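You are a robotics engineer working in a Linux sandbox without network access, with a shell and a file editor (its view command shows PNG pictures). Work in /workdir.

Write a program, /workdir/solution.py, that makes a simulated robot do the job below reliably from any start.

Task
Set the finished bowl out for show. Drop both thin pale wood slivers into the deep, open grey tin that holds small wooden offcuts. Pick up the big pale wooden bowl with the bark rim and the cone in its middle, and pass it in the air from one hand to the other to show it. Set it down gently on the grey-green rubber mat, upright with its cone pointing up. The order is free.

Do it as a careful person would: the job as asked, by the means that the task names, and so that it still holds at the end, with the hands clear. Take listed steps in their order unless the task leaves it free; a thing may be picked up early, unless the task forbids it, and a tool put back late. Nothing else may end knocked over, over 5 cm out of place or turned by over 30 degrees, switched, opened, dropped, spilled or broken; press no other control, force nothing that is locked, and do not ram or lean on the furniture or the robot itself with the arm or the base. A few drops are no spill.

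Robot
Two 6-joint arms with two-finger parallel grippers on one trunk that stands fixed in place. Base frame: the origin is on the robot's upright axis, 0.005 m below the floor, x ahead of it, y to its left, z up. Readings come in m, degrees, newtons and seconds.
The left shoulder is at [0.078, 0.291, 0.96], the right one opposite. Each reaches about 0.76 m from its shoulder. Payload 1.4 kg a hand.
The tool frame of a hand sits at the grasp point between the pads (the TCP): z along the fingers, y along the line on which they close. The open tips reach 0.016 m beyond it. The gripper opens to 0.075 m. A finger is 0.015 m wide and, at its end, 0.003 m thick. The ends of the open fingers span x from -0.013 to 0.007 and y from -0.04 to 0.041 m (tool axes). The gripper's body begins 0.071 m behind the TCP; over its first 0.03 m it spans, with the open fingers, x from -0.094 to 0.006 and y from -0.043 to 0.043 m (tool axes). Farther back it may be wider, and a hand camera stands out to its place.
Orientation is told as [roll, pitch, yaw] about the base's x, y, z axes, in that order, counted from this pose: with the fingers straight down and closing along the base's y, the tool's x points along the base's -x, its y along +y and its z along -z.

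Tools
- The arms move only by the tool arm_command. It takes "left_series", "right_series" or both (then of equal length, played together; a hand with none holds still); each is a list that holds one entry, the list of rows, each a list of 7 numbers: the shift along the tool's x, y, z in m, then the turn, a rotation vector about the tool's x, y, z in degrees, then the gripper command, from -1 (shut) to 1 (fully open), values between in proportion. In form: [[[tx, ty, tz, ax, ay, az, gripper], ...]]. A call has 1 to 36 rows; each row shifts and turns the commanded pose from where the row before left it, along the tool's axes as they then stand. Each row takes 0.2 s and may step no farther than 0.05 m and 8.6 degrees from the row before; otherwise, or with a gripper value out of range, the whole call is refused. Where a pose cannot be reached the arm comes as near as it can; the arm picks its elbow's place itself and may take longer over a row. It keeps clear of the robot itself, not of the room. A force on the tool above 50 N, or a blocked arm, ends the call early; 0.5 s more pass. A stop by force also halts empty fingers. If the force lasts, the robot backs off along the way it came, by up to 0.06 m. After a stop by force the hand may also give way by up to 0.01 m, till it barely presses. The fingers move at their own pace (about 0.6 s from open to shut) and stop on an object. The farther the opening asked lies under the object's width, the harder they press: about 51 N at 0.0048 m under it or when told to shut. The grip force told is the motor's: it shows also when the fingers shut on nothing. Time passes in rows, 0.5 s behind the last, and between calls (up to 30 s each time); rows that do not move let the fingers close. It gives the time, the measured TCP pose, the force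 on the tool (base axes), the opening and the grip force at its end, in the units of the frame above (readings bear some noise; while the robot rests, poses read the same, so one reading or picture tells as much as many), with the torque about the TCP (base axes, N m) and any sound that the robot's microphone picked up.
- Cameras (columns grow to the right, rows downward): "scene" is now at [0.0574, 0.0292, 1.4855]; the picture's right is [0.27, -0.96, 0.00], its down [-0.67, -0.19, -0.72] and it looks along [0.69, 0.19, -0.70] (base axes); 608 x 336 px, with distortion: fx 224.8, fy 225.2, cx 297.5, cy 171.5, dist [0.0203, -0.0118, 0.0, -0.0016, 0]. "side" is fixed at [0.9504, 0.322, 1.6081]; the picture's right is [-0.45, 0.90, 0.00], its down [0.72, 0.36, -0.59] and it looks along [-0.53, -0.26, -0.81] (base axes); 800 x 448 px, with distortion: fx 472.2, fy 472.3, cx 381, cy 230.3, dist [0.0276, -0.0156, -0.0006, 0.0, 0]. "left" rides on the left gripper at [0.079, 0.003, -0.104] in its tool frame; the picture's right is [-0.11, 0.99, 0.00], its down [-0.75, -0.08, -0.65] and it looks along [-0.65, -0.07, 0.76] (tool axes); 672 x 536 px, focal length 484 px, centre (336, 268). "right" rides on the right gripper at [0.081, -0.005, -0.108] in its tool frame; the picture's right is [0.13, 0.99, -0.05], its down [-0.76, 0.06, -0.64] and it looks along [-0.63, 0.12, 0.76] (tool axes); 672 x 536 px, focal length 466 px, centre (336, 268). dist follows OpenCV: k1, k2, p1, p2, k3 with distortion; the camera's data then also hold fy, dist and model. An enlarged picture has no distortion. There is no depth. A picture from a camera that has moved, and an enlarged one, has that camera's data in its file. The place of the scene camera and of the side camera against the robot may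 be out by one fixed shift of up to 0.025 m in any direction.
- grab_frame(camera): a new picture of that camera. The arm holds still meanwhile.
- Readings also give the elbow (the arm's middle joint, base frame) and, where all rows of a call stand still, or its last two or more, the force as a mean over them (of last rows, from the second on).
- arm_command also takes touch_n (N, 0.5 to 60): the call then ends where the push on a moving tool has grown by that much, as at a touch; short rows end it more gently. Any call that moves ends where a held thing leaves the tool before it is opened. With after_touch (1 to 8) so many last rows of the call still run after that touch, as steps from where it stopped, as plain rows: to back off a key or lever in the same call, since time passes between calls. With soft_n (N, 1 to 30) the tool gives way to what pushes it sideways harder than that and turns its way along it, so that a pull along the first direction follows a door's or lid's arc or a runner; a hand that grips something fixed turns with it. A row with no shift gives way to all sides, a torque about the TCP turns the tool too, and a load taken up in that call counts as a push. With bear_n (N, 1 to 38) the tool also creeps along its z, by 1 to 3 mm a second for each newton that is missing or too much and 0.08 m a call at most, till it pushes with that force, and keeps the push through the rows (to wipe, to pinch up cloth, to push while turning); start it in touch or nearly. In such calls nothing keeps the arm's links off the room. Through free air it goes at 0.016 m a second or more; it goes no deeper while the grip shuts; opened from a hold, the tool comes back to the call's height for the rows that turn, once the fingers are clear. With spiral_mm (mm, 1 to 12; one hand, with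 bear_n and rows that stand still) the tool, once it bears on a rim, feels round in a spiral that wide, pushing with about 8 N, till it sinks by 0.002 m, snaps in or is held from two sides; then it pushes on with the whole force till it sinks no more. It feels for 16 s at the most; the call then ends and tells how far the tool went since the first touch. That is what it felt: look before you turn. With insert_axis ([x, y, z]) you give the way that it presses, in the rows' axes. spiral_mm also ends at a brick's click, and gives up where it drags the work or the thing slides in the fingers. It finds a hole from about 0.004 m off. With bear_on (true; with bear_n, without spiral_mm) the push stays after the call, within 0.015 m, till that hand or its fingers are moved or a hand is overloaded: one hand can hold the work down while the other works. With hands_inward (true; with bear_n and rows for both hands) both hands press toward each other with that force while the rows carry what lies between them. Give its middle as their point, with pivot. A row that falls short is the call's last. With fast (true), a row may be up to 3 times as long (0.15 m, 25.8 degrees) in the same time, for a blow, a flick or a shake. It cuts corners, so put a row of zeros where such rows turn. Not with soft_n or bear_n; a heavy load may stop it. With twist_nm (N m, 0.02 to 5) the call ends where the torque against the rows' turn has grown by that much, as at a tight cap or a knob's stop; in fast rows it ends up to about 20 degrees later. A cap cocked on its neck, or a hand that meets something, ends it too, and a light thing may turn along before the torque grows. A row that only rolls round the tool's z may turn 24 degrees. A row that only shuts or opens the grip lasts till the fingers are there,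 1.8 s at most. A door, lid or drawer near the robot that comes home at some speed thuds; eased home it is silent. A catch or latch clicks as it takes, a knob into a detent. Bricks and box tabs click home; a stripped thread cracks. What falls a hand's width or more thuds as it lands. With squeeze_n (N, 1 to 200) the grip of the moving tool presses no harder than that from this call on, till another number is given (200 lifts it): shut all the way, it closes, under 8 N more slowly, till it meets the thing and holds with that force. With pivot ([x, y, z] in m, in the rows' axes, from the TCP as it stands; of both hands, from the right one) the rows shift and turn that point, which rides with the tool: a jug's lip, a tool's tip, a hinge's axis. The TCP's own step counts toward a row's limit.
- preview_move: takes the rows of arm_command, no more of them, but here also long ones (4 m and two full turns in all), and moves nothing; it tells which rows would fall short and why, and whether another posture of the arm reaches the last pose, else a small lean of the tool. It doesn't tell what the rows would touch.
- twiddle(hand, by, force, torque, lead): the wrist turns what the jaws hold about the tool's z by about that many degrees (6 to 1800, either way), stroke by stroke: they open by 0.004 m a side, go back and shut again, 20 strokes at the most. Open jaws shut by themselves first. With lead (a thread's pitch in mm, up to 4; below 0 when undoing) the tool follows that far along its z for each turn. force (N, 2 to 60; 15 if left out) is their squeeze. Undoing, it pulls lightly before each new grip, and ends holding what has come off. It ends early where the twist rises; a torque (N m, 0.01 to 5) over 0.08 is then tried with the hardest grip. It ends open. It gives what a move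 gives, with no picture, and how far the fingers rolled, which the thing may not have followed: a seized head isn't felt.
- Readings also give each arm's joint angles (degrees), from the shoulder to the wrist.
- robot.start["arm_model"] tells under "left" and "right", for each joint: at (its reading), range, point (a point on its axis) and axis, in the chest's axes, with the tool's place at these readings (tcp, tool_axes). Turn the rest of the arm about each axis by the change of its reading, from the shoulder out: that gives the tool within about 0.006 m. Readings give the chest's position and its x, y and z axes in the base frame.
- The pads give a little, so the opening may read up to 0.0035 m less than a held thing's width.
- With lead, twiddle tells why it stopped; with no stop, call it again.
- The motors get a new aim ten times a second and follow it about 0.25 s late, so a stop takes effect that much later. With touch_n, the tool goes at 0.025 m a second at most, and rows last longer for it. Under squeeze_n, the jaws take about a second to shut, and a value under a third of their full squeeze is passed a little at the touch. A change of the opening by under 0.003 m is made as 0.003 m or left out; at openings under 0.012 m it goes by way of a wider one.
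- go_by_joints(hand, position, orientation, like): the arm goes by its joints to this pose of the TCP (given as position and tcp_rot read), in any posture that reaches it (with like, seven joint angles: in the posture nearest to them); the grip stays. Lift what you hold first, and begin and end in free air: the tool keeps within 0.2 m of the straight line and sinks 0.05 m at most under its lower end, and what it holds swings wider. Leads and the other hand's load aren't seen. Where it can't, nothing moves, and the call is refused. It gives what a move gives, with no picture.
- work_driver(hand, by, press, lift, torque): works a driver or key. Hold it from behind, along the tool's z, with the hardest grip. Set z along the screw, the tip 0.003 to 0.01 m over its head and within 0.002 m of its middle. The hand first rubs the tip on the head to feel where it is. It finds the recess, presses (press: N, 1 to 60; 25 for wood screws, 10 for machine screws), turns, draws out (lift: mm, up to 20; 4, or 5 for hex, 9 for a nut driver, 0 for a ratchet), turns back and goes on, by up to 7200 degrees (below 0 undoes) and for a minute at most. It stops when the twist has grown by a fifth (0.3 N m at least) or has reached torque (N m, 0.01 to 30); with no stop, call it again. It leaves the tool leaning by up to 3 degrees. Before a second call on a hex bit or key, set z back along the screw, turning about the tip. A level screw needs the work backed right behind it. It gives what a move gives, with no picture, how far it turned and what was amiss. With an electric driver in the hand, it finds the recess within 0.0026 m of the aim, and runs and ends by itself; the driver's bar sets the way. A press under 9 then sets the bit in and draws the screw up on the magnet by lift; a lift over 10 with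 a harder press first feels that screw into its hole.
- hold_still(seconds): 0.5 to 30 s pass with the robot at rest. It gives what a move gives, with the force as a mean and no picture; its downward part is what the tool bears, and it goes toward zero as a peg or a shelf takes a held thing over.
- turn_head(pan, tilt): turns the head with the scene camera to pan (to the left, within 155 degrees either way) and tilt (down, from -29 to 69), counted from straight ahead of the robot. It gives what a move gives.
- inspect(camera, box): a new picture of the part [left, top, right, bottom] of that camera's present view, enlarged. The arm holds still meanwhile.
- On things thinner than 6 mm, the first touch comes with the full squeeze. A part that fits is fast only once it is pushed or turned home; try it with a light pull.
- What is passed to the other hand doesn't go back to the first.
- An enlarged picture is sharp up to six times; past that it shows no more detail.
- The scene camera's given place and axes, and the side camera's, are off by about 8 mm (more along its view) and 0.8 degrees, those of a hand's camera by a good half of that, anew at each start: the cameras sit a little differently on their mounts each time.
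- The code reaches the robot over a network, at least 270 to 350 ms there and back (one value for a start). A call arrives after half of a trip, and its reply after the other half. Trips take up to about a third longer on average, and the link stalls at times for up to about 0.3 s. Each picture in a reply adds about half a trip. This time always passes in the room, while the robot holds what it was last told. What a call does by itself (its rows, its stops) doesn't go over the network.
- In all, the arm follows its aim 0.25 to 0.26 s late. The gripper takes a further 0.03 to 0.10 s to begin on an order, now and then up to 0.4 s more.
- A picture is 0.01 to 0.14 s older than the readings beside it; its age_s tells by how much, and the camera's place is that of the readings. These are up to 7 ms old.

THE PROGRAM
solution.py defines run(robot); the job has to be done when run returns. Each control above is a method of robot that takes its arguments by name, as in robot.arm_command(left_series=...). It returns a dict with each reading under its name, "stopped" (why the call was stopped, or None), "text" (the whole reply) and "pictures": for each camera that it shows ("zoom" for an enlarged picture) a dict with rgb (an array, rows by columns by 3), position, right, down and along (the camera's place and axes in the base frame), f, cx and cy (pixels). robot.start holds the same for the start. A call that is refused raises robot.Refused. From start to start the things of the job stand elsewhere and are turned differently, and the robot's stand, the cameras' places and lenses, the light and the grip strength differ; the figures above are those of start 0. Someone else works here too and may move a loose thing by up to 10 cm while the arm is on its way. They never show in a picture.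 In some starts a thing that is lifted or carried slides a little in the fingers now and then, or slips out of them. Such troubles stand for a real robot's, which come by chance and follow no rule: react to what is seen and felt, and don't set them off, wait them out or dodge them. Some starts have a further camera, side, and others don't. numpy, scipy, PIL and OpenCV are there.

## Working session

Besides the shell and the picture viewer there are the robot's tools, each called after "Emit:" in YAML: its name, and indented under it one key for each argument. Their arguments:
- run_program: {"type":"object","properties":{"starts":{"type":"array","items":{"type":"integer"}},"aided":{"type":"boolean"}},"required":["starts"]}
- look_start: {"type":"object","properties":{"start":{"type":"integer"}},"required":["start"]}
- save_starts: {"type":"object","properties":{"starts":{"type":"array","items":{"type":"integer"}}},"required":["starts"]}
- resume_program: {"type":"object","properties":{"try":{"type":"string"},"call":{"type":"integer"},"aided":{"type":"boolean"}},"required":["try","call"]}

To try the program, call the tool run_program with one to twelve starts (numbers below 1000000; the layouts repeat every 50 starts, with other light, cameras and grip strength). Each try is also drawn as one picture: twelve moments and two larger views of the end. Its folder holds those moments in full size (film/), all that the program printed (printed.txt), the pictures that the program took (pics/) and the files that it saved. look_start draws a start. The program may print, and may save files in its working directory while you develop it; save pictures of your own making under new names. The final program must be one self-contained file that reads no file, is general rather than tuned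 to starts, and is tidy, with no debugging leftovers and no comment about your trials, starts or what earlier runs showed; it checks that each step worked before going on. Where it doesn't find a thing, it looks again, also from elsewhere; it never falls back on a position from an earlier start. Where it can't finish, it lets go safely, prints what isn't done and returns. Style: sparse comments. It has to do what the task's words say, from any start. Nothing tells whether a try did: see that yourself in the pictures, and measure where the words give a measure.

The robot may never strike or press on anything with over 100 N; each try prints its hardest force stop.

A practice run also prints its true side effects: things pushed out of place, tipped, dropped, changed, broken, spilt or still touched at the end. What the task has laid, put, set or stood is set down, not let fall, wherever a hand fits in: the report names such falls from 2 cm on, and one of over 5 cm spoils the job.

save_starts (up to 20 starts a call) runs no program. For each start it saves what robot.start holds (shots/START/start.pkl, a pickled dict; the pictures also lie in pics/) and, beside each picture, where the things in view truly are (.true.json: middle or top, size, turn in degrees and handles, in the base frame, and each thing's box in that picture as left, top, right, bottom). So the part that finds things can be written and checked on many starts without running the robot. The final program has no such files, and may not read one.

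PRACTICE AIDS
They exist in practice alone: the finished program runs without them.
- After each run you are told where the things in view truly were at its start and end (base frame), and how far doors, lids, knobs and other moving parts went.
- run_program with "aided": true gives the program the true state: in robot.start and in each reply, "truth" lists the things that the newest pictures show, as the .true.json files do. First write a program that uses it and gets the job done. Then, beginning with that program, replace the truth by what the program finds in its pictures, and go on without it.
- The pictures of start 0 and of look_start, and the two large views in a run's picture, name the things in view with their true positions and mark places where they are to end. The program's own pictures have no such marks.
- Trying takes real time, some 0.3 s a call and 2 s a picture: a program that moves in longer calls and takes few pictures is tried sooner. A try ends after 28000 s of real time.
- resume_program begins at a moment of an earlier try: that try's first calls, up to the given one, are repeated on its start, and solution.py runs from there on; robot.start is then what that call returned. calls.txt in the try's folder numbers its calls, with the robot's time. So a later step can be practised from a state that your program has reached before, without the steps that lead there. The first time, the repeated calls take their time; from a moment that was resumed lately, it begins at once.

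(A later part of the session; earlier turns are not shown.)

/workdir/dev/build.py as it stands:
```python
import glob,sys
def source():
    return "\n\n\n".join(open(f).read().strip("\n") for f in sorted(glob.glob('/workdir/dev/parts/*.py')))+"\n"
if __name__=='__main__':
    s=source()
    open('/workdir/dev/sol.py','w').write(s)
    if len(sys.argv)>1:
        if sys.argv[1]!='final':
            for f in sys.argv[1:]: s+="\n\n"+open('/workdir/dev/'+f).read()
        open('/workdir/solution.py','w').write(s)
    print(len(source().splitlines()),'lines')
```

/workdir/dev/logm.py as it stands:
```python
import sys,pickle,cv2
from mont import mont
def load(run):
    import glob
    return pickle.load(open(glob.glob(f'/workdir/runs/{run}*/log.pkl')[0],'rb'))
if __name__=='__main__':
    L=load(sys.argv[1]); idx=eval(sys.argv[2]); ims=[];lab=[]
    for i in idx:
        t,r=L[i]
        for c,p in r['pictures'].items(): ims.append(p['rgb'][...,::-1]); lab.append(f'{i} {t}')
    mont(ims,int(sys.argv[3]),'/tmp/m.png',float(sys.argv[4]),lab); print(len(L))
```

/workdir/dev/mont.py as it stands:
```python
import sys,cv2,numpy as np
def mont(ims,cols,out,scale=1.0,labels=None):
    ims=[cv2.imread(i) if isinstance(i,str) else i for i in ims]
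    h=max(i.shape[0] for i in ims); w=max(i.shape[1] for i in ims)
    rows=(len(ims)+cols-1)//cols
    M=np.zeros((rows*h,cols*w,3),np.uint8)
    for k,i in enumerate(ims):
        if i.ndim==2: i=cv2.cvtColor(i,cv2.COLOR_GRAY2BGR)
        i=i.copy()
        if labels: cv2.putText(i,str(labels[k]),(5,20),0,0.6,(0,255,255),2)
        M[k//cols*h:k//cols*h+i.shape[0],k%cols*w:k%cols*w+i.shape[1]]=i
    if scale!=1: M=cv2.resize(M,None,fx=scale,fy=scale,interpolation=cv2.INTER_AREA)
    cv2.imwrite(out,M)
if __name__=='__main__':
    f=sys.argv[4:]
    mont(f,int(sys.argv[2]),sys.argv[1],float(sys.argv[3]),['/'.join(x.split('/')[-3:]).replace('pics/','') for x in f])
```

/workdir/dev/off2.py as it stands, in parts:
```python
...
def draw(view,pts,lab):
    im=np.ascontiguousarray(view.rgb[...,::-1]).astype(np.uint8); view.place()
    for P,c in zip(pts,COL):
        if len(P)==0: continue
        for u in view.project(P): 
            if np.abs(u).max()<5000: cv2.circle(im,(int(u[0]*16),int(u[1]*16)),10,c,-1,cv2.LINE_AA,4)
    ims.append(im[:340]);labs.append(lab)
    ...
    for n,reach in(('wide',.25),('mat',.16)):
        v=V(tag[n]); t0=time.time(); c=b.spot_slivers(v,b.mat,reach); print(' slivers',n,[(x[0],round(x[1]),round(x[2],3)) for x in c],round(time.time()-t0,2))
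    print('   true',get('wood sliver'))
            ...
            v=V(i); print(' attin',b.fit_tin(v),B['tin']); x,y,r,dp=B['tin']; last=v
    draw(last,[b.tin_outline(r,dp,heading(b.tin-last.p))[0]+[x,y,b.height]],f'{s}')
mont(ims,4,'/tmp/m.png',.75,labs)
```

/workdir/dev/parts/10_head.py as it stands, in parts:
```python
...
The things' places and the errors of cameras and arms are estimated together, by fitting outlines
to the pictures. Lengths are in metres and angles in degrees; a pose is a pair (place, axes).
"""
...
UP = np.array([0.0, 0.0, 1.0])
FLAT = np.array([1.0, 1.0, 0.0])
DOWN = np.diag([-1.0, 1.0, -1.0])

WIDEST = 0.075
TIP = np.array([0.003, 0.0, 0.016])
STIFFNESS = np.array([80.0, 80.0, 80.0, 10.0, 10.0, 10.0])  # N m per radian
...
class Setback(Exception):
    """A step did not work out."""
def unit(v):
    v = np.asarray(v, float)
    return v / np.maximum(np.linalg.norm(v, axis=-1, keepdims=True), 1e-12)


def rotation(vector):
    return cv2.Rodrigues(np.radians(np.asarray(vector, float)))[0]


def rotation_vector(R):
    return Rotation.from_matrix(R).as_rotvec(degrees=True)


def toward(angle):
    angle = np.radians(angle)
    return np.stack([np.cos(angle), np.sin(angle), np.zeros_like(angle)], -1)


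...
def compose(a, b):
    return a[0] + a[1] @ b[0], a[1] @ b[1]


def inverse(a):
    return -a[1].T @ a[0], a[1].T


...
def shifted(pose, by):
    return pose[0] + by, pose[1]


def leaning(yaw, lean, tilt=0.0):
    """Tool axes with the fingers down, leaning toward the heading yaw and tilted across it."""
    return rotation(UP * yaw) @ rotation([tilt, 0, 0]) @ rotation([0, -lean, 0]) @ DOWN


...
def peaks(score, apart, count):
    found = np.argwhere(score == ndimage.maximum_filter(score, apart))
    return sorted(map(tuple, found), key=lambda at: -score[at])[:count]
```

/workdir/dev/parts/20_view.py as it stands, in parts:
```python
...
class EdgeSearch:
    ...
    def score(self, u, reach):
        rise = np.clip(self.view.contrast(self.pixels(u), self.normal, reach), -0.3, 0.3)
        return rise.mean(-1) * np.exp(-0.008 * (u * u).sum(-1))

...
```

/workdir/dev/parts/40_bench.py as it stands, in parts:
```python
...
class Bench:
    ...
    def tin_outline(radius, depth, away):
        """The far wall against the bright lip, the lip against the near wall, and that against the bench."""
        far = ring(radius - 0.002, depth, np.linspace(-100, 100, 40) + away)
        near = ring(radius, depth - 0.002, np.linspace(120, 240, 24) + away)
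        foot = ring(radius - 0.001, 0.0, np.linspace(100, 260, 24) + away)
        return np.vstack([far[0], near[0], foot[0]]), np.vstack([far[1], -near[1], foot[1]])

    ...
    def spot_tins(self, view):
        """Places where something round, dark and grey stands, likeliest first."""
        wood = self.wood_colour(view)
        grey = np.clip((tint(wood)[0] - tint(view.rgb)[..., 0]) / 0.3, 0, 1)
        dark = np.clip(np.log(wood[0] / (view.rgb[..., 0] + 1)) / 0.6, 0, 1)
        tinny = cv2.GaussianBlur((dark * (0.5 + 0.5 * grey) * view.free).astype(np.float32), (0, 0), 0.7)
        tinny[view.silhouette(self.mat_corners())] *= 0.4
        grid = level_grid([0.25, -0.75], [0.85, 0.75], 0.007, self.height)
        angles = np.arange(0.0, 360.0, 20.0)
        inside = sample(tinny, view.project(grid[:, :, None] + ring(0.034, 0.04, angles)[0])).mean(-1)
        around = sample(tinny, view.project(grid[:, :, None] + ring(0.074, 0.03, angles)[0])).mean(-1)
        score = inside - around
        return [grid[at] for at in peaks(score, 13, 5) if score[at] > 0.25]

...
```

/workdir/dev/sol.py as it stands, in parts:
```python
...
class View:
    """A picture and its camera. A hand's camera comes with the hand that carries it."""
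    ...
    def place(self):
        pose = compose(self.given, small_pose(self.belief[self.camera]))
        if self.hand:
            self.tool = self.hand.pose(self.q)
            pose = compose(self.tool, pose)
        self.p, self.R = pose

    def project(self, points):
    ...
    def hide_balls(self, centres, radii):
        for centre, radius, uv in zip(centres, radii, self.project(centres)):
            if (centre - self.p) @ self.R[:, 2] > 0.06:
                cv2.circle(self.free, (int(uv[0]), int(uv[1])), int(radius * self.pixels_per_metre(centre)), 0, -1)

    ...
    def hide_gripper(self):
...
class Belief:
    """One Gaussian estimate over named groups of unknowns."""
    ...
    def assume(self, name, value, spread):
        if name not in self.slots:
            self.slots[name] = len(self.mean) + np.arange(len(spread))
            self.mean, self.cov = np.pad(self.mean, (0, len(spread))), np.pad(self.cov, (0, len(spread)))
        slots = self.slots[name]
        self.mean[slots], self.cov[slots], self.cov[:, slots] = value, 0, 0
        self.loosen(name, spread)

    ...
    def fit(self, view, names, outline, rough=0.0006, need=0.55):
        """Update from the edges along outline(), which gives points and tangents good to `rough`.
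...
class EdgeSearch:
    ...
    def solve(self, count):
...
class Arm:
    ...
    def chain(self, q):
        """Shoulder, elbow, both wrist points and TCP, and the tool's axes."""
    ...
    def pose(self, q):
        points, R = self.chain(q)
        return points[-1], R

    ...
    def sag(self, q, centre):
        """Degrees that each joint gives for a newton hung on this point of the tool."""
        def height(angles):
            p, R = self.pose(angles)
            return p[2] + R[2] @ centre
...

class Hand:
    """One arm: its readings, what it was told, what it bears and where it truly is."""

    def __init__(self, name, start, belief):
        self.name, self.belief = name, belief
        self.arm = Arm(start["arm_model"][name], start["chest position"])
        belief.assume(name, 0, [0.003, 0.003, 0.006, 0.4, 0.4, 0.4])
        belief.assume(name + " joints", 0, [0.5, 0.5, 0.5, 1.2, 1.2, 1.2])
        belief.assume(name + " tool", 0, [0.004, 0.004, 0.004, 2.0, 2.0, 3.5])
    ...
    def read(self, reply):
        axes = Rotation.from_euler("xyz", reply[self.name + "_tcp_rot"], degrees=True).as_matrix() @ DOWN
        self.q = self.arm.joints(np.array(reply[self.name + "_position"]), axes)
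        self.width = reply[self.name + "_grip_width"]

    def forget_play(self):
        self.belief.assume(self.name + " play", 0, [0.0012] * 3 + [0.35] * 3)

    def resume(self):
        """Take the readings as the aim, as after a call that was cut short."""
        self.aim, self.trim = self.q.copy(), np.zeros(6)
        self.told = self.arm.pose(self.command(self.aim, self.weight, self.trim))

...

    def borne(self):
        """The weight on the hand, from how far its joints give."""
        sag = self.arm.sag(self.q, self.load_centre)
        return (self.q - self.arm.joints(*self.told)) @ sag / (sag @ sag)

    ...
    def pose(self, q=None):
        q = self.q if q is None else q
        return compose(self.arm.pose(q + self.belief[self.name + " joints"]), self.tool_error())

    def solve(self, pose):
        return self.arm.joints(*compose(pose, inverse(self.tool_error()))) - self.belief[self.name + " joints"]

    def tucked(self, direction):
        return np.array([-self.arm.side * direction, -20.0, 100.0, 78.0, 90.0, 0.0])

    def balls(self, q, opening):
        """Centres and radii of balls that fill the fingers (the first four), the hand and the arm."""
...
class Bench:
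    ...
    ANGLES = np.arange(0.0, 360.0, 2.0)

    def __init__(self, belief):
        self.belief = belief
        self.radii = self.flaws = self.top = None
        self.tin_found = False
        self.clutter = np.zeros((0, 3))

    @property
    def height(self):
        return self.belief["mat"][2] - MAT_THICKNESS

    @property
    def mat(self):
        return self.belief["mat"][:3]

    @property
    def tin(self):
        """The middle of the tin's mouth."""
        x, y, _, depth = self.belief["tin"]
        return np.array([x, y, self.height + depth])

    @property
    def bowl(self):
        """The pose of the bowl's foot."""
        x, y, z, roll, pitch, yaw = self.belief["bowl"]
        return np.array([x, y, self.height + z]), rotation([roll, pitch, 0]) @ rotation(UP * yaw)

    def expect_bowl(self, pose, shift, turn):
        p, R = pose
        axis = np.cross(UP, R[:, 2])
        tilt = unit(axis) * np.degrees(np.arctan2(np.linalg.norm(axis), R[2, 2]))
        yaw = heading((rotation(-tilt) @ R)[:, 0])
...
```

View /tmp/m.png

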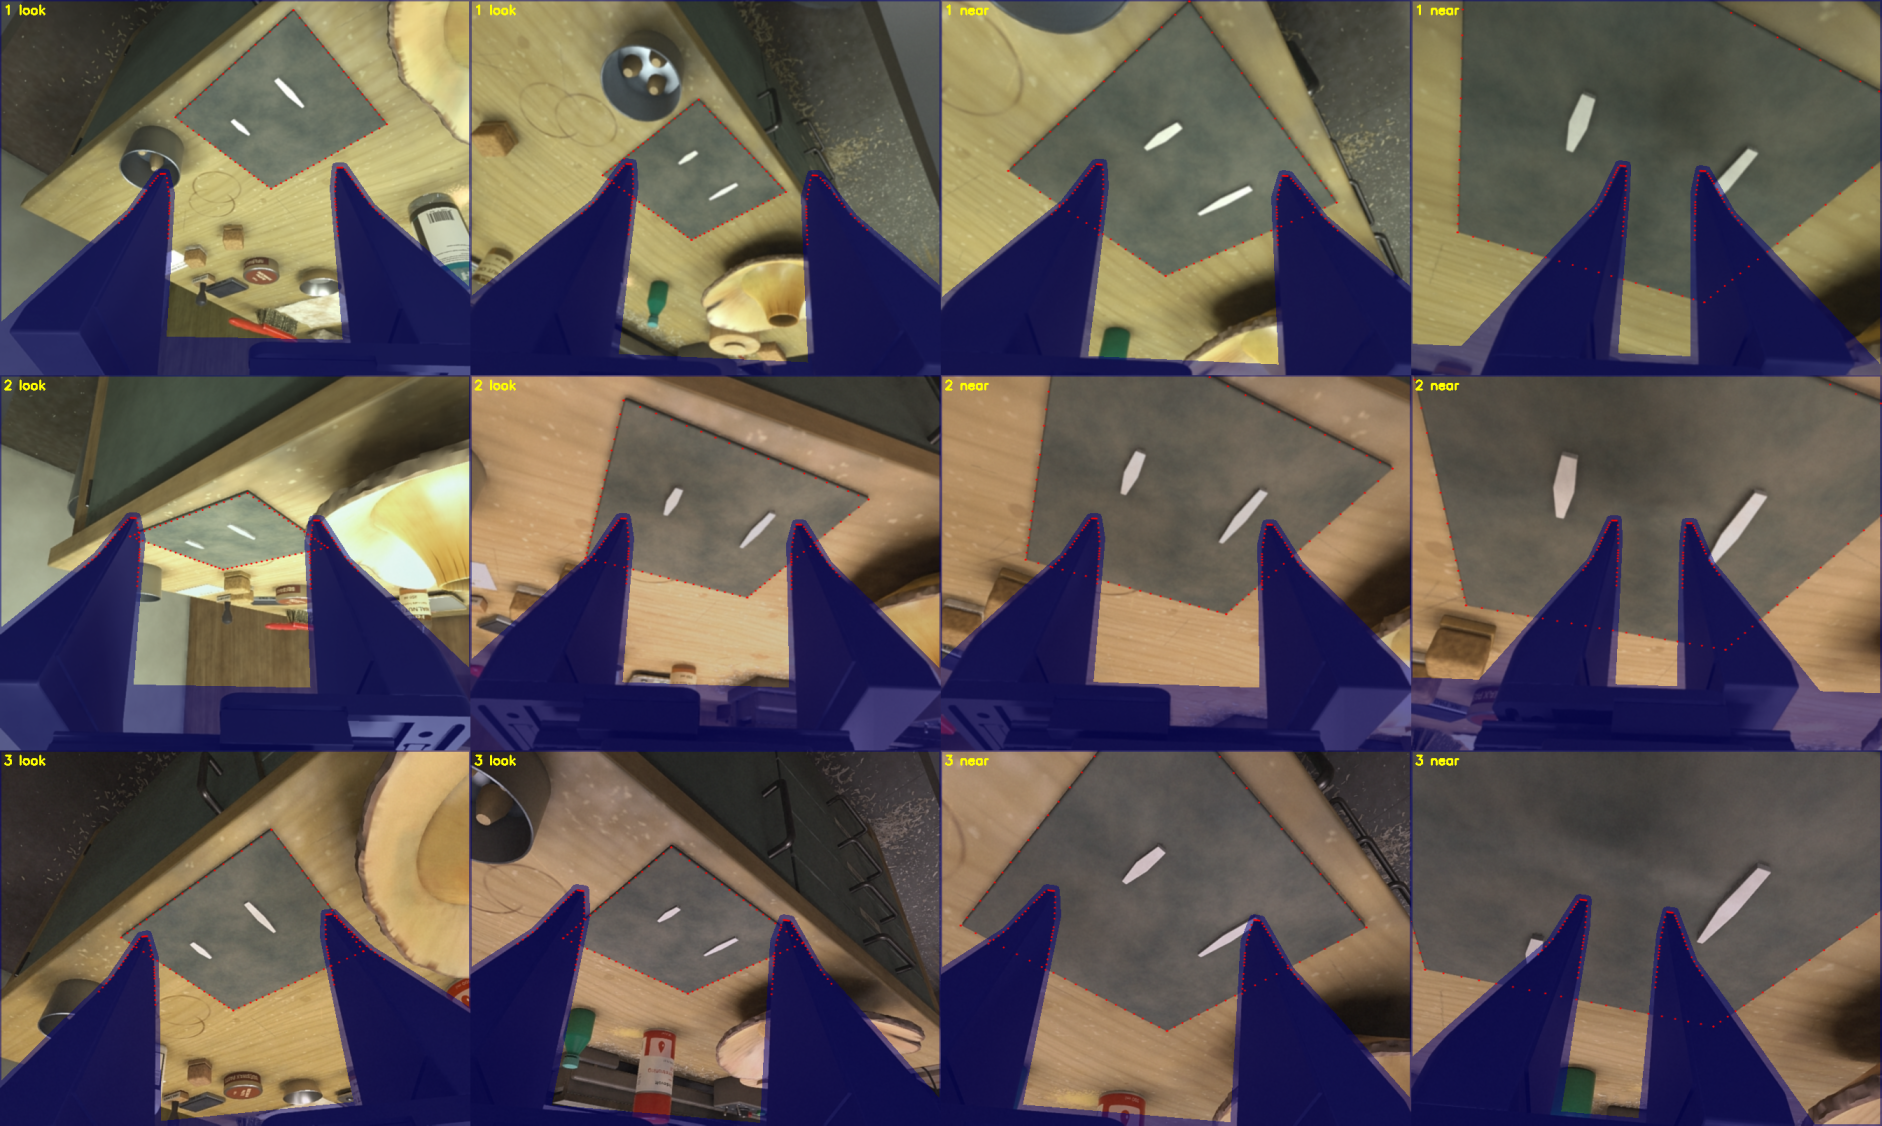

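```bash
cd /workdir/dev; python - <<'E'
p='parts/40_bench.py'
s=open(p).read()
s=s.replace("""        score = inside - around
        return [grid[at] for at in peaks(score, 13, 5) if score[at] > 0.25]""","""        score = inside - around - 0.5 * np.linalg.norm(grid - self.mat, axis=-1)
        return [grid[at] for at in peaks(score, 13, 8) if inside[at] - around[at] > 0.2]""")
open(p,'w').write(s)
s=open('off2.py').read()
s=s.replace("    draw(last,[b.tin_outline(r,","    x,y,r,dp=B['tin']; draw(last,[b.tin_outline(r,").replace("round(x[2],3)","round(float(x[2]),3)")
open('off2.py','w').write(s)
E
python build.py; python off2.py "[1,2,3,4,5,6]" | sed 's/array//g'
```

```text
752 lines
1 height 0.7417196870438111 [0.4434 0.0566 0.7467 4.2422 0.2035 0.2053]
 tins [([ 0.369 , -0.12  ,  0.7417]), ([ 0.768 , -0.358 ,  0.7417]), ([0.691 , 0.272 , 0.7417]), ([ 0.845 , -0.141 ,  0.7417]), ([0.845 , 0.167 , 0.7417]), ([0.474 , 0.111 , 0.7417]), ([0.726 , 0.139 , 0.7417]), ([0.264 , 0.363 , 0.7417])] 0.08 [([0.376, -0.121, 0.768], [0.087, 0.085, 0.054], 72.0, [0.741, 0.795])]
 tin 0.9772727272727273 [ 0.3736 -0.1192  0.0434  0.0528] True 0.04
 bowls [([0.442 , 0.324 , 0.8606]), ([ 0.678 , -0.336 ,  0.8606])] 0.04 [([0.448, 0.326, 0.798], [0.314, 0.237, 0.113], -177.0, [0.741, 0.854])]
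 learn True 0.11
   [ 0.4475  0.3288  0.      0.0026  0.0013 -0.0186] [ 0.1118  0.0249 -0.     -0.0001  0.0743  1.005 ] 0.1314243902269327 [336. 338. 340. 342. 344.]
 clutter 2336 0.02
 slivers wide [(([0.4118, 0.0927, 0.7506]), -176, 0.052), (([0.4159, 0.0087, 0.7506]), -176, 0.032)] 0.04
 slivers mat [(([0.4162, 0.009 , 0.7506]), -177, 0.034), (([0.412 , 0.0927, 0.7506]), -176, 0.053)] 0.02
   true [([0.418, 0.091, 0.748], [0.055, 0.009, 0.004], 5.0, [0.746, 0.749]), ([0.422, 0.007, 0.748], [0.035, 0.009, 0.004], 5.0, [0.746, 0.749])]
 slivers near [(([0.4127, 0.0926, 0.7507]), -176, 0.053), (([0.4164, 0.0083, 0.7507]), -176, 0.034)]
 slivers near [(([0.4167, 0.0086, 0.7507]), -177, 0.033), (([0.4016, 0.0923, 0.7507]), -174, 0.03)]
 attin 0.9041095890410958 [ 0.3744 -0.1198  0.0433  0.0526]
 attin 0.8552631578947368 [ 0.3741 -0.1198  0.0433  0.0525]
2 height 0.8719602657705733 [  0.4983  -0.2107   0.877  -10.1916   0.2359   0.2372]
 tins [([ 0.488, -0.512,  0.872]), ([ 0.845, -0.484,  0.872]), ([ 0.264, -0.281,  0.872]), ([ 0.446, -0.631,  0.872]), ([ 0.789, -0.344,  0.872]), ([0.593, 0.125, 0.872])] 0.06 [([0.47, -0.48, 0.904], [0.103, 0.101, 0.065], 36.0, [0.872, 0.936])]
 tin 0.9545454545454546 [ 0.4722 -0.4875  0.0511  0.0637] True 0.12
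 bowls [([0.53  , 0.116 , 0.9895]), ([ 0.442 , -0.42  ,  0.9895])] 0.04 [([0.518, 0.115, 0.937], [0.363, 0.274, 0.131], 177.0, [0.872, 1.003])]
 learn True 0.1
   [ 0.5204  0.1121  0.      0.0013 -0.0011 -0.0162] [ 0.1293  0.0291 -0.     -0.0001  0.0859  1.0041] 0.1519778709259459 [330. 332. 334. 336. 338.]
 clutter 1045 0.03
 slivers wide [(([ 0.4556, -0.2579,  0.8793]), 169, 0.039), (([ 0.4755, -0.1627,  0.8793]), 169, 0.061)] 0.04
 slivers mat [(([ 0.4562, -0.258 ,  0.8793]), 169, 0.039), (([ 0.4757, -0.1626,  0.8793]), 170, 0.063)] 0.02
   true [([0.477, -0.159, 0.879], [0.066, 0.011, 0.004], -10.0, [0.877, 0.881]), ([0.457, -0.254, 0.879], [0.041, 0.011, 0.004], -10.0, [0.877, 0.881])]
 slivers near [(([ 0.4569, -0.2581,  0.8794]), 170, 0.04), (([ 0.477 , -0.162 ,  0.8794]), 170, 0.063)]
 slivers near [(([ 0.4733, -0.1611,  0.8798]), 170, 0.054), (([ 0.4574, -0.2583,  0.8798]), 169, 0.04)]
 attin 0.9102564102564102 [ 0.4712 -0.4842  0.0511  0.0633]
 attin 0.7910447761194029 [ 0.4706 -0.4837  0.0511  0.0633]
3 height 0.8283909779197187 [0.4748 0.0737 0.8334 4.4656 0.2251 0.2259]
 tins [([ 0.432 , -0.19  ,  0.8284]), ([0.796 , 0.125 , 0.8284]), ([0.509 , 0.132 , 0.8284]), ([ 0.845 , -0.33  ,  0.8284]), ([ 0.544 , -0.498 ,  0.8284]), ([0.257 , 0.167 , 0.8284]), ([0.264 , 0.076 , 0.8284])] 0.06 [([0.432, -0.194, 0.851], [0.094, 0.092, 0.059], 151.0, [0.822, 0.881])]
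 tin 0.9545454545454546 [ 0.4321 -0.1925  0.0464  0.0563] True 0.04
 bowls [([0.454 , 0.356 , 0.9474]), ([ 0.55  , -0.268 ,  0.9474])] 0.05 [([0.452, 0.356, 0.884], [0.348, 0.263, 0.125], 8.0, [0.822, 0.947])]
 learn True 0.1
   [ 0.4512  0.3541  0.0001  0.0105 -0.0004  0.0308] [ 0.1235  0.0275 -0.0002 -0.0002  0.0815  1.006 ] 0.14469685739724814 [162. 164. 166. 168.]
 clutter 3144 0.02
 slivers wide [(([0.4447, 0.0211, 0.8372]), -177, 0.035), (([0.4399, 0.1132, 0.8372]), -176, 0.056)] 0.04
 slivers mat [(([0.4446, 0.0212, 0.8372]), -177, 0.036), (([0.4398, 0.1133, 0.8372]), -176, 0.057)] 0.02
   true [([0.443, 0.113, 0.829], [0.06, 0.01, 0.004], 4.0, [0.827, 0.831]), ([0.447, 0.02, 0.829], [0.038, 0.01, 0.004], 4.0, [0.827, 0.831])]
 slivers near [(([0.4451, 0.0209, 0.8373]), -177, 0.035), (([0.4459, 0.1136, 0.8373]), -175, 0.046)]
 slivers near [(([0.4388, 0.113 , 0.8375]), -176, 0.057)]
 attin 0.9466666666666667 [ 0.4272 -0.1959  0.0469  0.0566]
 attin 0.8591549295774648 [ 0.426  -0.1965  0.0469  0.0566]
4 height 0.7922440300201296 [ 0.5761 -0.0751  0.7972 -0.448   0.2168  0.2179]
 tins [([ 0.488 , -0.302 ,  0.7922]), ([ 0.362 , -0.169 ,  0.7922]), ([0.614 , 0.678 , 0.7922]), ([ 0.684 , -0.4   ,  0.7922]), ([ 0.607 , -0.008 ,  0.7922]), ([ 0.607 , -0.4   ,  0.7922])] 0.05 [([0.481, -0.304, 0.813], [0.092, 0.089, 0.057], -60.0, [0.784, 0.842])]
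 tin 0.9886363636363636 [ 0.4882 -0.307   0.0467  0.0566] True 0.03
 bowls [([0.554 , 0.236 , 0.9113]), ([ 0.454 , -0.264 ,  0.9113])] 0.05 [([0.551, 0.225, 0.843], [0.326, 0.246, 0.118], 87.0, [0.784, 0.902])]
 learn True 0.1
   [0.5539 0.2355 0.     0.0031 0.0026 0.012 ] [ 0.1187  0.0263 -0.0001 -0.0001  0.0788  1.0046] 0.13947918718941746 [242. 244. 246. 248.]
 clutter 1674 0.02
 slivers wide [(([ 0.5424, -0.1226,  0.8014]), 178, 0.036), (([ 0.5457, -0.0336,  0.8014]), 179, 0.057)] 0.04
 slivers mat [(([ 0.5429, -0.1224,  0.8014]), 178, 0.036), (([ 0.5458, -0.0334,  0.8014]), 179, 0.057)] 0.02
   true [([0.544, -0.038, 0.791], [0.059, 0.01, 0.004], -1.0, [0.789, 0.793]), ([0.54, -0.125, 0.791], [0.037, 0.01, 0.004], -1.0, [0.789, 0.793])]
 slivers near [(([ 0.5461, -0.0331,  0.8018]), 179, 0.057), (([ 0.5425, -0.1222,  0.8018]), 179, 0.036)]
 slivers near [(([ 0.5425, -0.033 ,  0.802 ]), 179, 0.049), (([ 0.5425, -0.1224,  0.802 ]), 179, 0.036)]
 attin 0.958904109589041 [ 0.485  -0.3056  0.0468  0.0564]
 attin 0.9620253164556962 [ 0.4838 -0.3053  0.0469  0.0565]
5 height 0.7688104571918419 [0.4522 0.1138 0.7738 6.2414 0.2095 0.2104]
 tins [([ 0.425 , -0.134 ,  0.7688]), ([ 0.838 , -0.232 ,  0.7688]), ([0.481 , 0.167 , 0.7688]), ([ 0.285 , -0.141 ,  0.7688]), ([0.25  , 0.216 , 0.7688]), ([ 0.558 , -0.4   ,  0.7688]), ([0.257 , 0.139 , 0.7688]), ([0.376 , 0.328 , 0.7688])] 0.06 [([0.439, -0.134, 0.793], [0.088, 0.086, 0.055], -167.0, [0.766, 0.821])]
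 tin 0.9545454545454546 [ 0.4338 -0.1356  0.0438  0.0531] True 0.03
 bowls [([0.494 , 0.408 , 0.8878]), ([ 0.402 , -0.12  ,  0.8878])] 0.04 [([0.499, 0.415, 0.824], [0.324, 0.244, 0.117], -176.0, [0.766, 0.882])]
 learn True 0.1
   [ 0.4986  0.4111  0.      0.0013 -0.002  -0.0139] [ 0.1149  0.0254 -0.0001  0.      0.0765  1.0046] 0.13520047940547014 [338. 340. 342. 344.]
 clutter 1051 0.02
 slivers wide [(([0.4182, 0.1502, 0.7776]), -174, 0.053), (([0.4248, 0.0643, 0.7776]), -175, 0.033)] 0.04
 slivers mat [(([0.4251, 0.0647, 0.7776]), -175, 0.033), (([0.4183, 0.1505, 0.7776]), -174, 0.054)] 0.02
   true [([0.424, 0.154, 0.772], [0.056, 0.009, 0.004], 7.0, [0.771, 0.774]), ([0.431, 0.067, 0.772], [0.035, 0.009, 0.004], 7.0, [0.771, 0.774])]
 slivers near [(([0.4252, 0.0639, 0.7777]), -175, 0.033), (([0.4191, 0.15  , 0.7777]), -174, 0.051)]
 slivers near [(([0.4252, 0.064 , 0.7776]), -174, 0.034), (([0.4134, 0.1499, 0.7776]), -174, 0.042)]
 attin 0.8857142857142857 [ 0.4322 -0.138   0.0441  0.0534]
 attin 0.9066666666666666 [ 0.4311 -0.1385  0.044   0.0537]
6 height 0.7537751577927533 [ 0.5263 -0.0162  0.7588  1.7433  0.204   0.2051]
 tins [([ 0.495 , -0.295 ,  0.7538]), ([ 0.334 , -0.19  ,  0.7538]), ([0.824 , 0.006 , 0.7538]), ([ 0.845 , -0.295 ,  0.7538]), ([0.551 , 0.041 , 0.7538]), ([ 0.845 , -0.162 ,  0.7538]), ([ 0.6   , -0.463 ,  0.7538])] 0.07 [([0.494, -0.298, 0.781], [0.088, 0.086, 0.055], 149.0, [0.754, 0.809])]
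 tin 0.9772727272727273 [ 0.4954 -0.2971  0.0439  0.0539] True 0.04
 bowls [([0.47  , 0.352 , 0.8726]), ([ 0.778 , -0.288 ,  0.8726])] 0.04 [([0.48, 0.355, 0.81], [0.314, 0.237, 0.113], -166.0, [0.754, 0.867])]
 learn True 0.11
   [ 0.4766  0.3574  0.      0.0029 -0.003  -0.0119] [ 0.1121  0.0249 -0.0001  0.0001  0.0747  1.0029] 0.131892207348381 [348. 350. 352. 354. 356.]
 clutter 1317 0.02
 slivers wide [(([0.4959, 0.021 , 0.7622]), -179, 0.053), (([ 0.4957, -0.0629,  0.7622]), -180, 0.034)] 0.04
 slivers mat [(([ 0.4962, -0.0631,  0.7622]), -179, 0.034), (([0.496 , 0.0209, 0.7622]), -179, 0.054)] 0.02
   true [([0.501, 0.02, 0.76], [0.056, 0.009, 0.004], 1.0, [0.758, 0.762]), ([0.5, -0.064, 0.76], [0.035, 0.009, 0.004], 1.0, [0.758, 0.762])]
 slivers near [(([0.4962, 0.0214, 0.7621]), -178, 0.054), (([ 0.4967, -0.0628,  0.7621]), -179, 0.034)]
 slivers near [(([0.4915, 0.0215, 0.762 ]), -178, 0.042), (([ 0.4977, -0.0628,  0.762 ]), -178, 0.035)]
 attin 0.9210526315789473 [ 0.4955 -0.2959  0.0439  0.0538]
 attin 0.9230769230769231 [ 0.4957 -0.2951  0.0439  0.0538]
```

View /tmp/m.png

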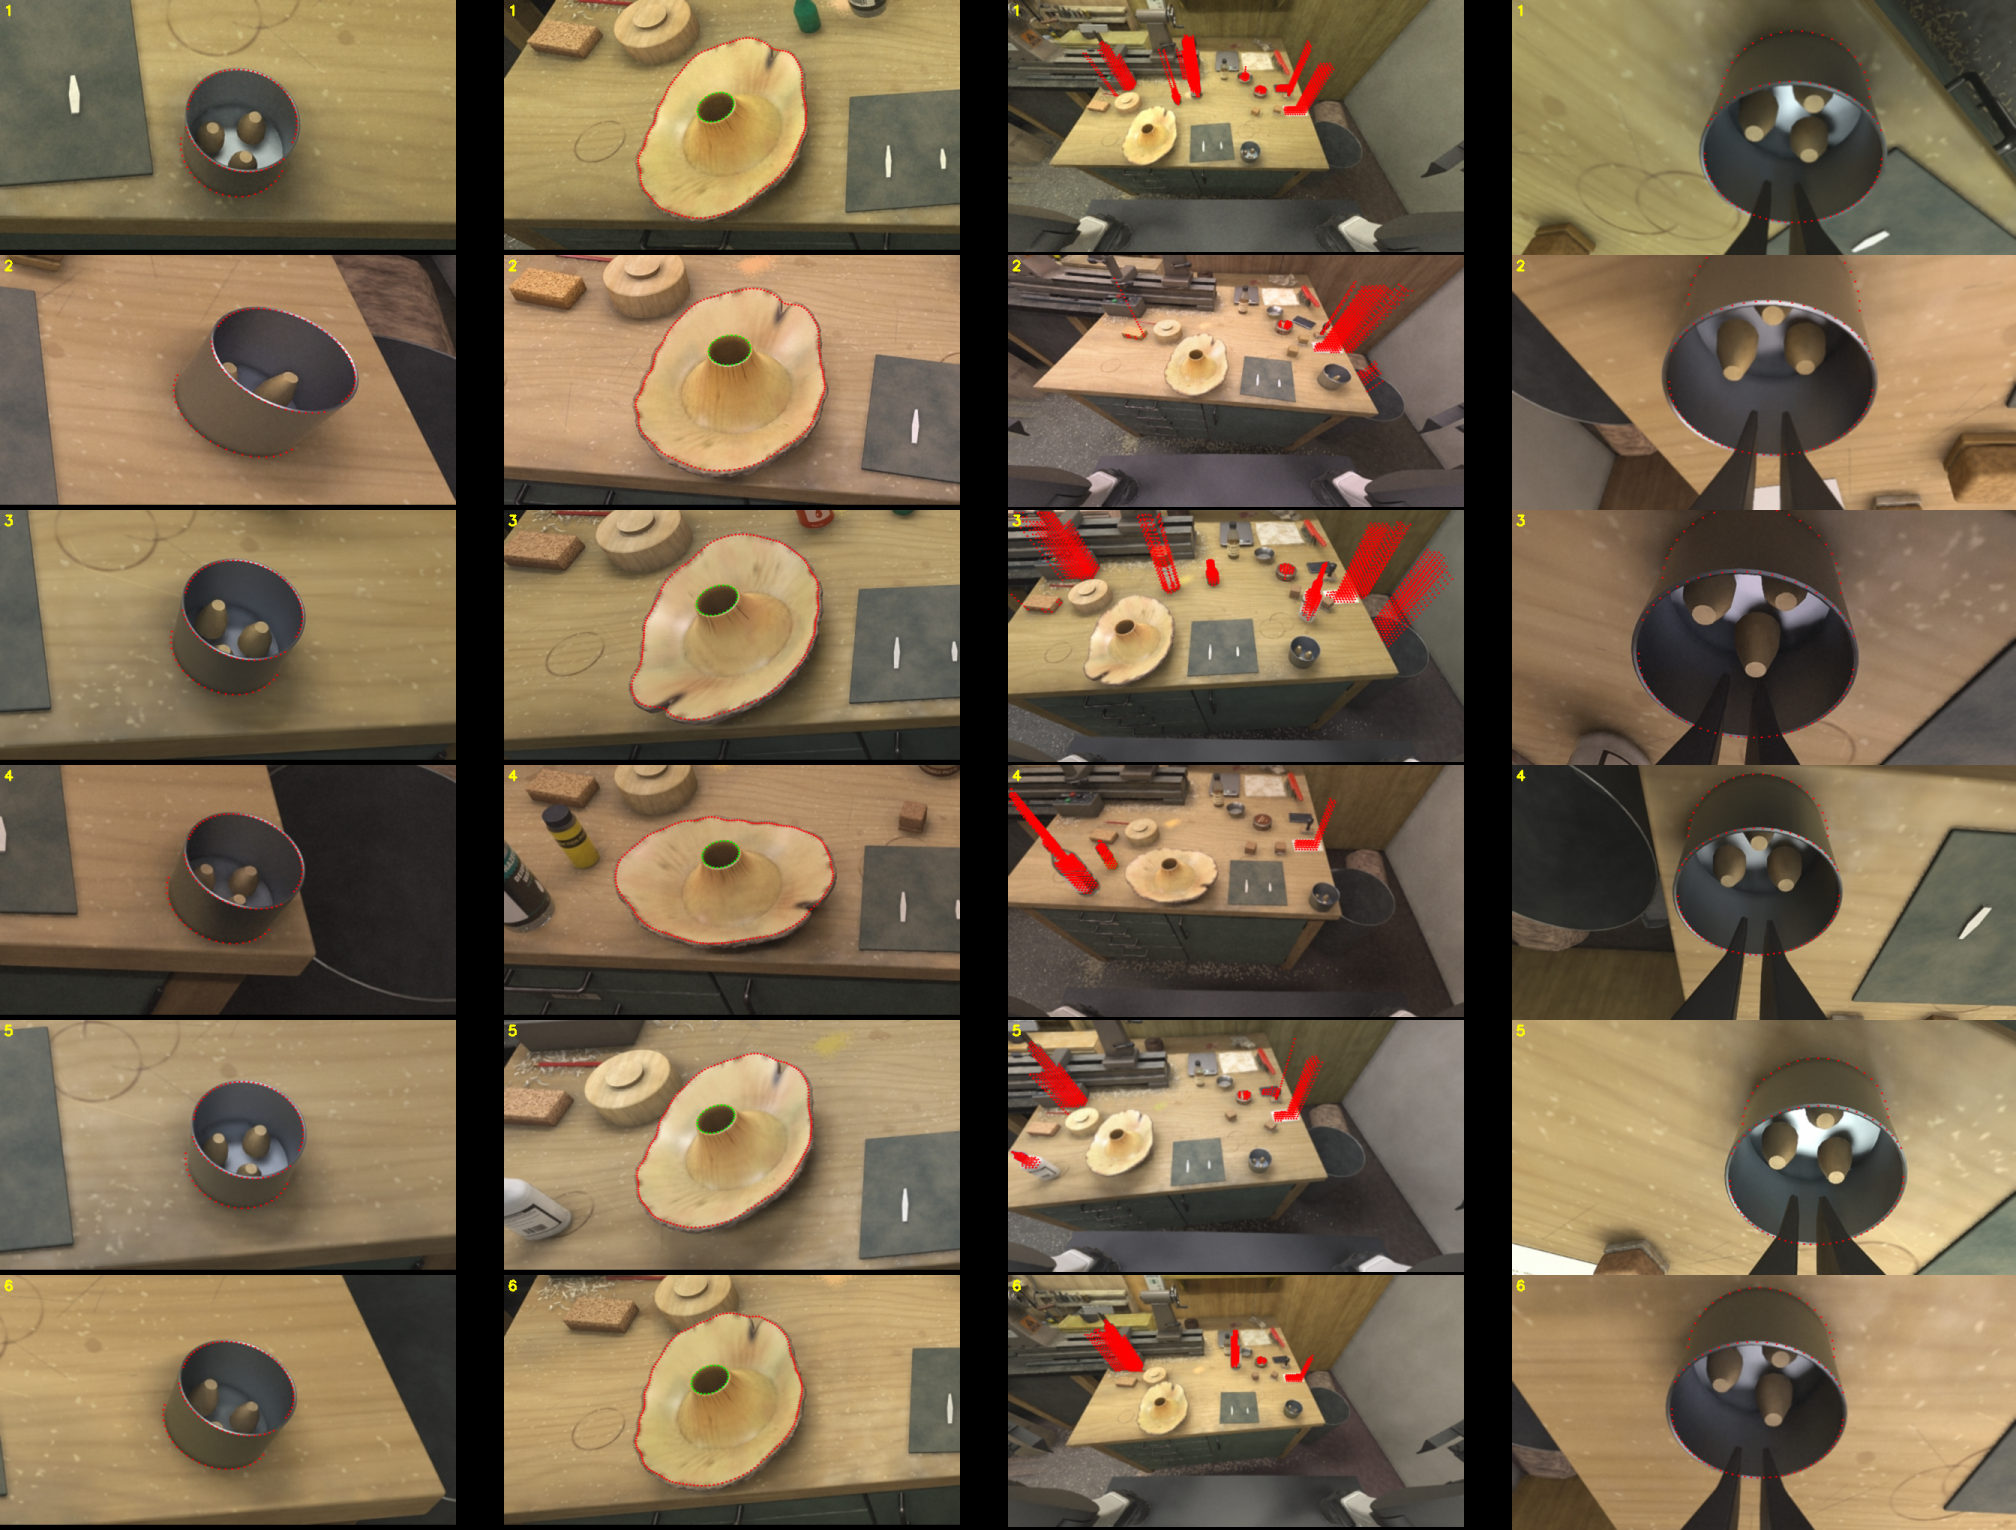

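```bash
cd /workdir/dev; python - <<'E'
import pickle,numpy as np
np.set_printoptions(suppress=True,precision=3,linewidth=200)
from sol import *
from logm import load
L=load('008_start3'); st=L[0][1]
B=Belief(); h=Hand('right',st,B); a=h.arm
print(a.low,a.high,a.foot,a.offset,a.upper,a.fore,a.crook,a.link,a.tool,a.side)
print(a.chain(h.tucked(0))[0])
for t,r in L:
    print(t,[(x['centre'],x['yaw']) for x in r['truth'] if x['name']=='wood sliver'])
print([x for t,r in L for x in r['truth'] if x['name']=='rubber mat'][:4])
E
cat ../runs/008_start3/calls.txt | head -30; ls ../runs/008_start3
```

```text
[-148.  -88.    2.  -88.    2. -118.] [173. 118. 175.  88. 178. 118.] [ 0.06 -0.3   0.96] 0.020000249998437525 0.26402657063257856 0.25224955896889095 -13.748860829879774 0.07393412519846766 [0.044 0.    0.166] -1.0
[[ 0.08  -0.3    0.96 ]
 [-0.01  -0.3    1.208]
 [ 0.221 -0.3    1.309]
 [ 0.248 -0.3    1.241]
 [ 0.27  -0.3    1.07 ]]
start [([0.443, 0.113, 0.829], 4.0), ([0.447, 0.02, 0.829], 4.0)]
scene [([0.443, 0.113, 0.829], 4.0), ([0.447, 0.02, 0.829], 4.0)]
mat [([0.443, 0.113, 0.829], 4.0), ([0.447, 0.02, 0.829], 4.0)]
bowl [([0.443, 0.113, 0.829], 4.0), ([0.447, 0.02, 0.829], 4.0)]
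tin [([0.443, 0.113, 0.829], 4.0), ([0.447, 0.02, 0.829], 4.0)]
wide [([0.443, 0.113, 0.829], 4.0), ([0.447, 0.02, 0.829], 4.0)]
look [([0.443, 0.113, 0.829], 4.0), ([0.447, 0.02, 0.829], 4.0)]
rimlike [([0.443, 0.113, 0.829], 4.0), ([0.447, 0.02, 0.829], 4.0)]
rimlike [([0.443, 0.113, 0.829], 4.0), ([0.447, 0.02, 0.829], 4.0)]
shut [([0.443, 0.113, 0.829], 4.0), ([0.447, 0.02, 0.829], 4.0)]
look [([0.443, 0.113, 0.829], 4.0), ([0.447, 0.02, 0.829], 4.0)]
near [([0.443, 0.113, 0.829], 4.0), ([0.447, 0.02, 0.829], 4.0)]
near [([0.443, 0.113, 0.829], 4.0), ([0.534, 0.034, 0.829], 5.0)]
attin [([0.443, 0.113, 0.829], 4.0), ([0.534, 0.034, 0.829], 5.0)]
attin [([0.443, 0.113, 0.829], 4.0), ([0.534, 0.034, 0.829], 5.0)]
rimlike [([0.443, 0.113, 0.829], 4.0), ([0.534, 0.034, 0.829], 5.0)]
shut [([0.443, 0.113, 0.829], 4.0), ([0.534, 0.034, 0.829], 5.0)]
[{'name': 'rubber mat', 'top': [0.476, 0.073, 0.827], 'size': [0.207, 0.207], 'yaw': 2.0}, {'name': 'rubber mat', 'top': [0.476, 0.073, 0.827], 'size': [0.207, 0.207], 'yaw': 2.0}, {'name': 'rubber mat', 'top': [0.476, 0.073, 0.827], 'size': [0.207, 0.207], 'yaw': 2.0}, {'name': 'rubber mat', 'top': [0.476, 0.073, 0.827], 'size': [0.207, 0.207], 'yaw': 2.0}]
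1 2.2 s arm_command
2 5.5 s arm_command
3 10.2 s arm_command
4 11.8 s turn_head
5 12.2 s grab_frame
6 12.8 s inspect
7 13.3 s inspect
8 13.9 s inspect
9 14.4 s inspect
10 18.1 s arm_command
11 18.5 s grab_frame
12 22.6 s arm_command
13 23.0 s grab_frame
14 25.0 s arm_command
15 25.4 s grab_frame
16 29.3 s arm_command
17 29.7 s grab_frame
18 33.8 s arm_command
19 34.1 s grab_frame
20 37.0 s arm_command
21 37.4 s grab_frame
22 39.5 s arm_command
23 39.9 s grab_frame
24 41.8 s arm_command
25 44.9 s arm_command
26 45.2 s grab_frame
27 47.1 s arm_command
28 47.5 s grab_frame
29 49.4 s arm_command
30 52.7 s arm_command
calls.txt
film
film.png
log.pkl
out.txt
pics
printed.txt
solution.py
```

```bash
cd /workdir/dev; python - <<'E'
p='parts/10_head.py'
s=open(p).read()
s=s.replace('''DOWN = np.diag([-1.0, 1.0, -1.0])
''','''DOWN = np.diag([-1.0, 1.0, -1.0])
SAME = np.zeros(3), np.eye(3)
''')
s=s.replace('''TIP = np.array''','''PLATE_FRONT, PLATE_TOP = 0.17, 0.88
TIP = np.array''')
s=s.replace('''def leaning(''','''def backed_off(pose, by):
    return shifted(pose, -by * pose[1][:, 2])


def span(a, b):
    """How far apart two poses are, with a degree counted as six millimetres."""
    return max(np.linalg.norm(b[0] - a[0]), 0.006 * np.linalg.norm(rotation_vector(a[1].T @ b[1])))


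def subdivide(corners, step):
    pieces = [np.linspace(a, b, 2 + int(np.abs(b - a).max() / step))[1:] for a, b in zip(corners, corners[1:])]
    return np.vstack([corners[0], *pieces])


def shortfall(value, wanted):
    return max(0.0, 1 - value / wanted) ** 2


def leaning(''')
open(p,'w').write(s)

p='parts/30_arm.py'
s=open(p).read()
a=s.index('        def height(angles):'); b=s.index('class Hand:')
s=s[:a]+'''        (shoulder, elbow, first, second, tcp), R = self.chain(q)
        across = toward(90 - self.side * q[0])
        axes = [UP, across, across, across, self.side * np.cross(unit(second - first), across), -self.side * R[:, 2]]
        pivots = np.array([self.foot, shoulder, elbow, first, second, tcp - R[:, 0] * self.tool[0]])
        return -np.degrees(np.cross(axes, tcp + R @ centre - pivots)[:, 2] / STIFFNESS)


'''+s[b:]
s=s.replace('''    def tucked(self, direction):''','''    def line(self, goal, held=SAME):
        """Joint angles that take the tool, or what it holds at this pose, straight to the goal."""
        start = compose(self.pose(self.aim), held)
        turn = rotation_vector(goal[1] @ start[1].T)
        poses = [(start[0] + t * (goal[0] - start[0]), rotation(t * turn) @ start[1])
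                 for t in np.linspace(0, 1, 2 + int(span(start, goal) / 0.02))[1:]]
        return [self.solve(compose(pose, inverse(held))) for pose in poses]

    def tucked(self, direction):''')
open(p,'w').write(s)
E
cp sol.py sol_old.py; python build.py; python - <<'E'
import numpy as np,sol,sol_old
from logm import load
st=load('008_start3')[0][1]
for n in('left','right'):
  for m in(sol,sol_old):
    h=m.Hand(n,st,m.Belief()); print(np.round(h.arm.sag(np.array([20,30,90,10,60,70.]),np.array([.01,.05,.1])),3))
E
cat > parts/35_body.py <<'E'
class Leg:
    """One hand's part in a move: through these joint angles, to this load and opening."""

    def __init__(self, hand, path=(), weight=None, opening=None, trim=None):
        self.hand = hand
        self.path = subdivide([hand.aim, *(path if len(path) else [hand.aim])], 4)
        poses = [hand.arm.pose(q) for q in self.path]
        self.marks = np.cumsum([0] + [span(a, b) + 1e-6 for a, b in zip(poses, poses[1:])])
        self.length = self.marks[-1]
        opening = hand.opening if opening is None else opening
        self.ends = [(hand.weight, hand.weight if weight is None else weight),
                     (opening if len(path) else hand.opening, opening),
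                     (hand.trim, hand.trim * np.exp(-(self.length / 0.1) ** 2) if trim is None else trim)]

    def row(self, share):
        """Advance the hand's aim to this share of the way, and give the row that does so."""
        hand = self.hand
        hand.aim = np.array([np.interp(share * self.length, self.marks, angles) for angles in self.path.T])
        hand.weight, hand.opening, hand.trim = (a + (b - a) * share for a, b in self.ends)
        before, hand.told = hand.told, hand.arm.pose(hand.command())
        shift, turn = compose(inverse(before), hand.told)
        return [*shift.tolist(), *rotation_vector(turn).tolist(), float(np.clip(2 * hand.opening / WIDEST - 1, -1, 1))]


class Body:
    """Moves the arms and takes the pictures."""

    def __init__(self, robot, belief):
        self.robot, self.belief = robot, belief
        self.hands = [Hand(name, robot.start, belief) for name in ("left", "right")]
        belief.assume("scene", 0, [0.012, 0.012, 0.015, 0.7, 0.7, 0.7])
        self.overview = self.gaze = None

    def read(self, reply):
        for hand in self.hands:
            hand.read(reply)

    def move(self, *legs, speed=0.2, seconds=0.6, rest=1, **options):
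        """Play the legs together, easing in and out."""
        rows = max(seconds, max(leg.length for leg in legs) / speed) / 0.2
        calls = int(np.ceil(rows / 28))
        ramp = np.arange(int(np.ceil(rows / calls)) + 3) / 3 + 1 / 6
        pace = np.tile(np.minimum(1, np.minimum(ramp, ramp[::-1])), calls)
        for shares in np.split(np.cumsum(pace) / np.cumsum(pace)[-1], calls):
            series = {leg.hand.name + "_series": [[leg.row(share) for share in [*shares, *[shares[-1]] * rest]]]
                      for leg in legs}
            try:
                reply = self.robot.arm_command(**series, **options)
                trouble = reply["stopped"] or next((key for key in reply if "as far as" in key), None)
            except self.robot.Refused as refusal:
                reply, trouble = self.robot.hold_still(seconds=0.5), str(refusal)
            self.read(reply)
            if trouble:
                for leg in legs:
                    self.resume(leg.hand)
                raise Setback(f"a move was cut short: {trouble}")

    def resume(self, hand):
        """Give the arm a known aim again, where it now is."""
        hand.resume()
        p, R = hand.told
        try:
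            self.read(self.robot.go_by_joints(
                hand=hand.name, position=p.tolist(), like=np.insert(hand.q, 2, 0).tolist(),
                orientation=Rotation.from_matrix(R @ DOWN).as_euler("xyz", degrees=True).tolist()))
        except self.robot.Refused:
            hand.told = hand.arm.pose(hand.q)

    def settle(self, hand, within=0.002):
        """Trim the command until the readings agree with the aim."""
        for _ in range(3):
            if np.linalg.norm(hand.pose()[0] - hand.pose(hand.aim)[0]) < within:
                break
            self.move(Leg(hand, trim=np.clip(hand.trim + 0.9 * (hand.aim - hand.q), -3, 3)), seconds=0.2)

    def hide_arms(self, view):
        for hand in self.hands:
            if hand is not view.hand:
                view.hide_balls(*hand.balls(hand.q, hand.width))
        return view

    def look_around(self, pan=0, tilt=55):
        if self.gaze != (pan, tilt):
            self.read(self.robot.turn_head(pan=pan, tilt=tilt))
            self.gaze = pan, tilt
        self.overview = View(self.robot.grab_frame(camera="scene")["pictures"]["scene"], self.belief, "scene")
        return self.hide_arms(self.overview)

    def zoom(self, middle, reach):
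        """An enlarged picture from the head of what lies round this place."""
        self.overview.place()
        uv = self.overview.project(middle + reach * toward(np.arange(0.0, 360.0, 30.0)))
        size = np.array(self.overview.free.shape[::-1])
        low = np.clip(uv.min(0), 0, size - 20)
        box = np.append(low, np.clip(uv.max(0), low + 20, size)).astype(int).tolist()
        picture = self.robot.inspect(camera="scene", box=box)["pictures"]["zoom"]
        return self.hide_arms(View(picture, self.belief, "scene"))

    def look_from(self, hand):
        """A picture from the hand, whose camera is first set right by the fingers that it shows."""
        hand.forget_play()
        view = View(self.robot.grab_frame(camera=hand.name)["pictures"][hand.name], self.belief, hand.name, hand)
        if hand.opening > 0:
            self.belief.fit(view, [], view.finger_outline, rough=0.0002, need=0.7)
        view.hide_gripper()
        return self.hide_arms(view)
E
python - <<'E'
p='/workdir/dev/parts/30_arm.py'
s=open(p).read()
a=s.index('    def resume(self):'); b=s.index('    def borne(self):')
s=s[:a]+'''    @property
    def holding(self):
        return self.opening == 0 and 0.003 < self.width < 0.035

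    def resume(self):
        """Take the readings as the aim, as after a call that was cut short."""
        self.aim, self.trim = self.q.copy(), np.zeros(6)
        self.weight *= self.holding
        self.told = self.arm.pose(self.command())

    def command(self):
        """The joint angles to ask for so that the loaded arm comes to its aim."""
        q = self.aim + self.trim - self.weight * self.arm.sag(self.aim, self.load_centre)
        q[2] = max(q[2], 10 - self.arm.crook)
        return np.clip(q, self.arm.low + 0.3, self.arm.high - 0.3)

'''+s[b:]
open(p,'w').write(s)
E
```

```text
780 lines
[ 0.     0.396  0.301  1.023  0.597 -0.268]
[ 0.     0.396  0.301  1.023  0.597 -0.268]
[-0.     0.43   0.335  1.293  0.707 -0.245]
[ 0.     0.43   0.335  1.293  0.707 -0.245]
```

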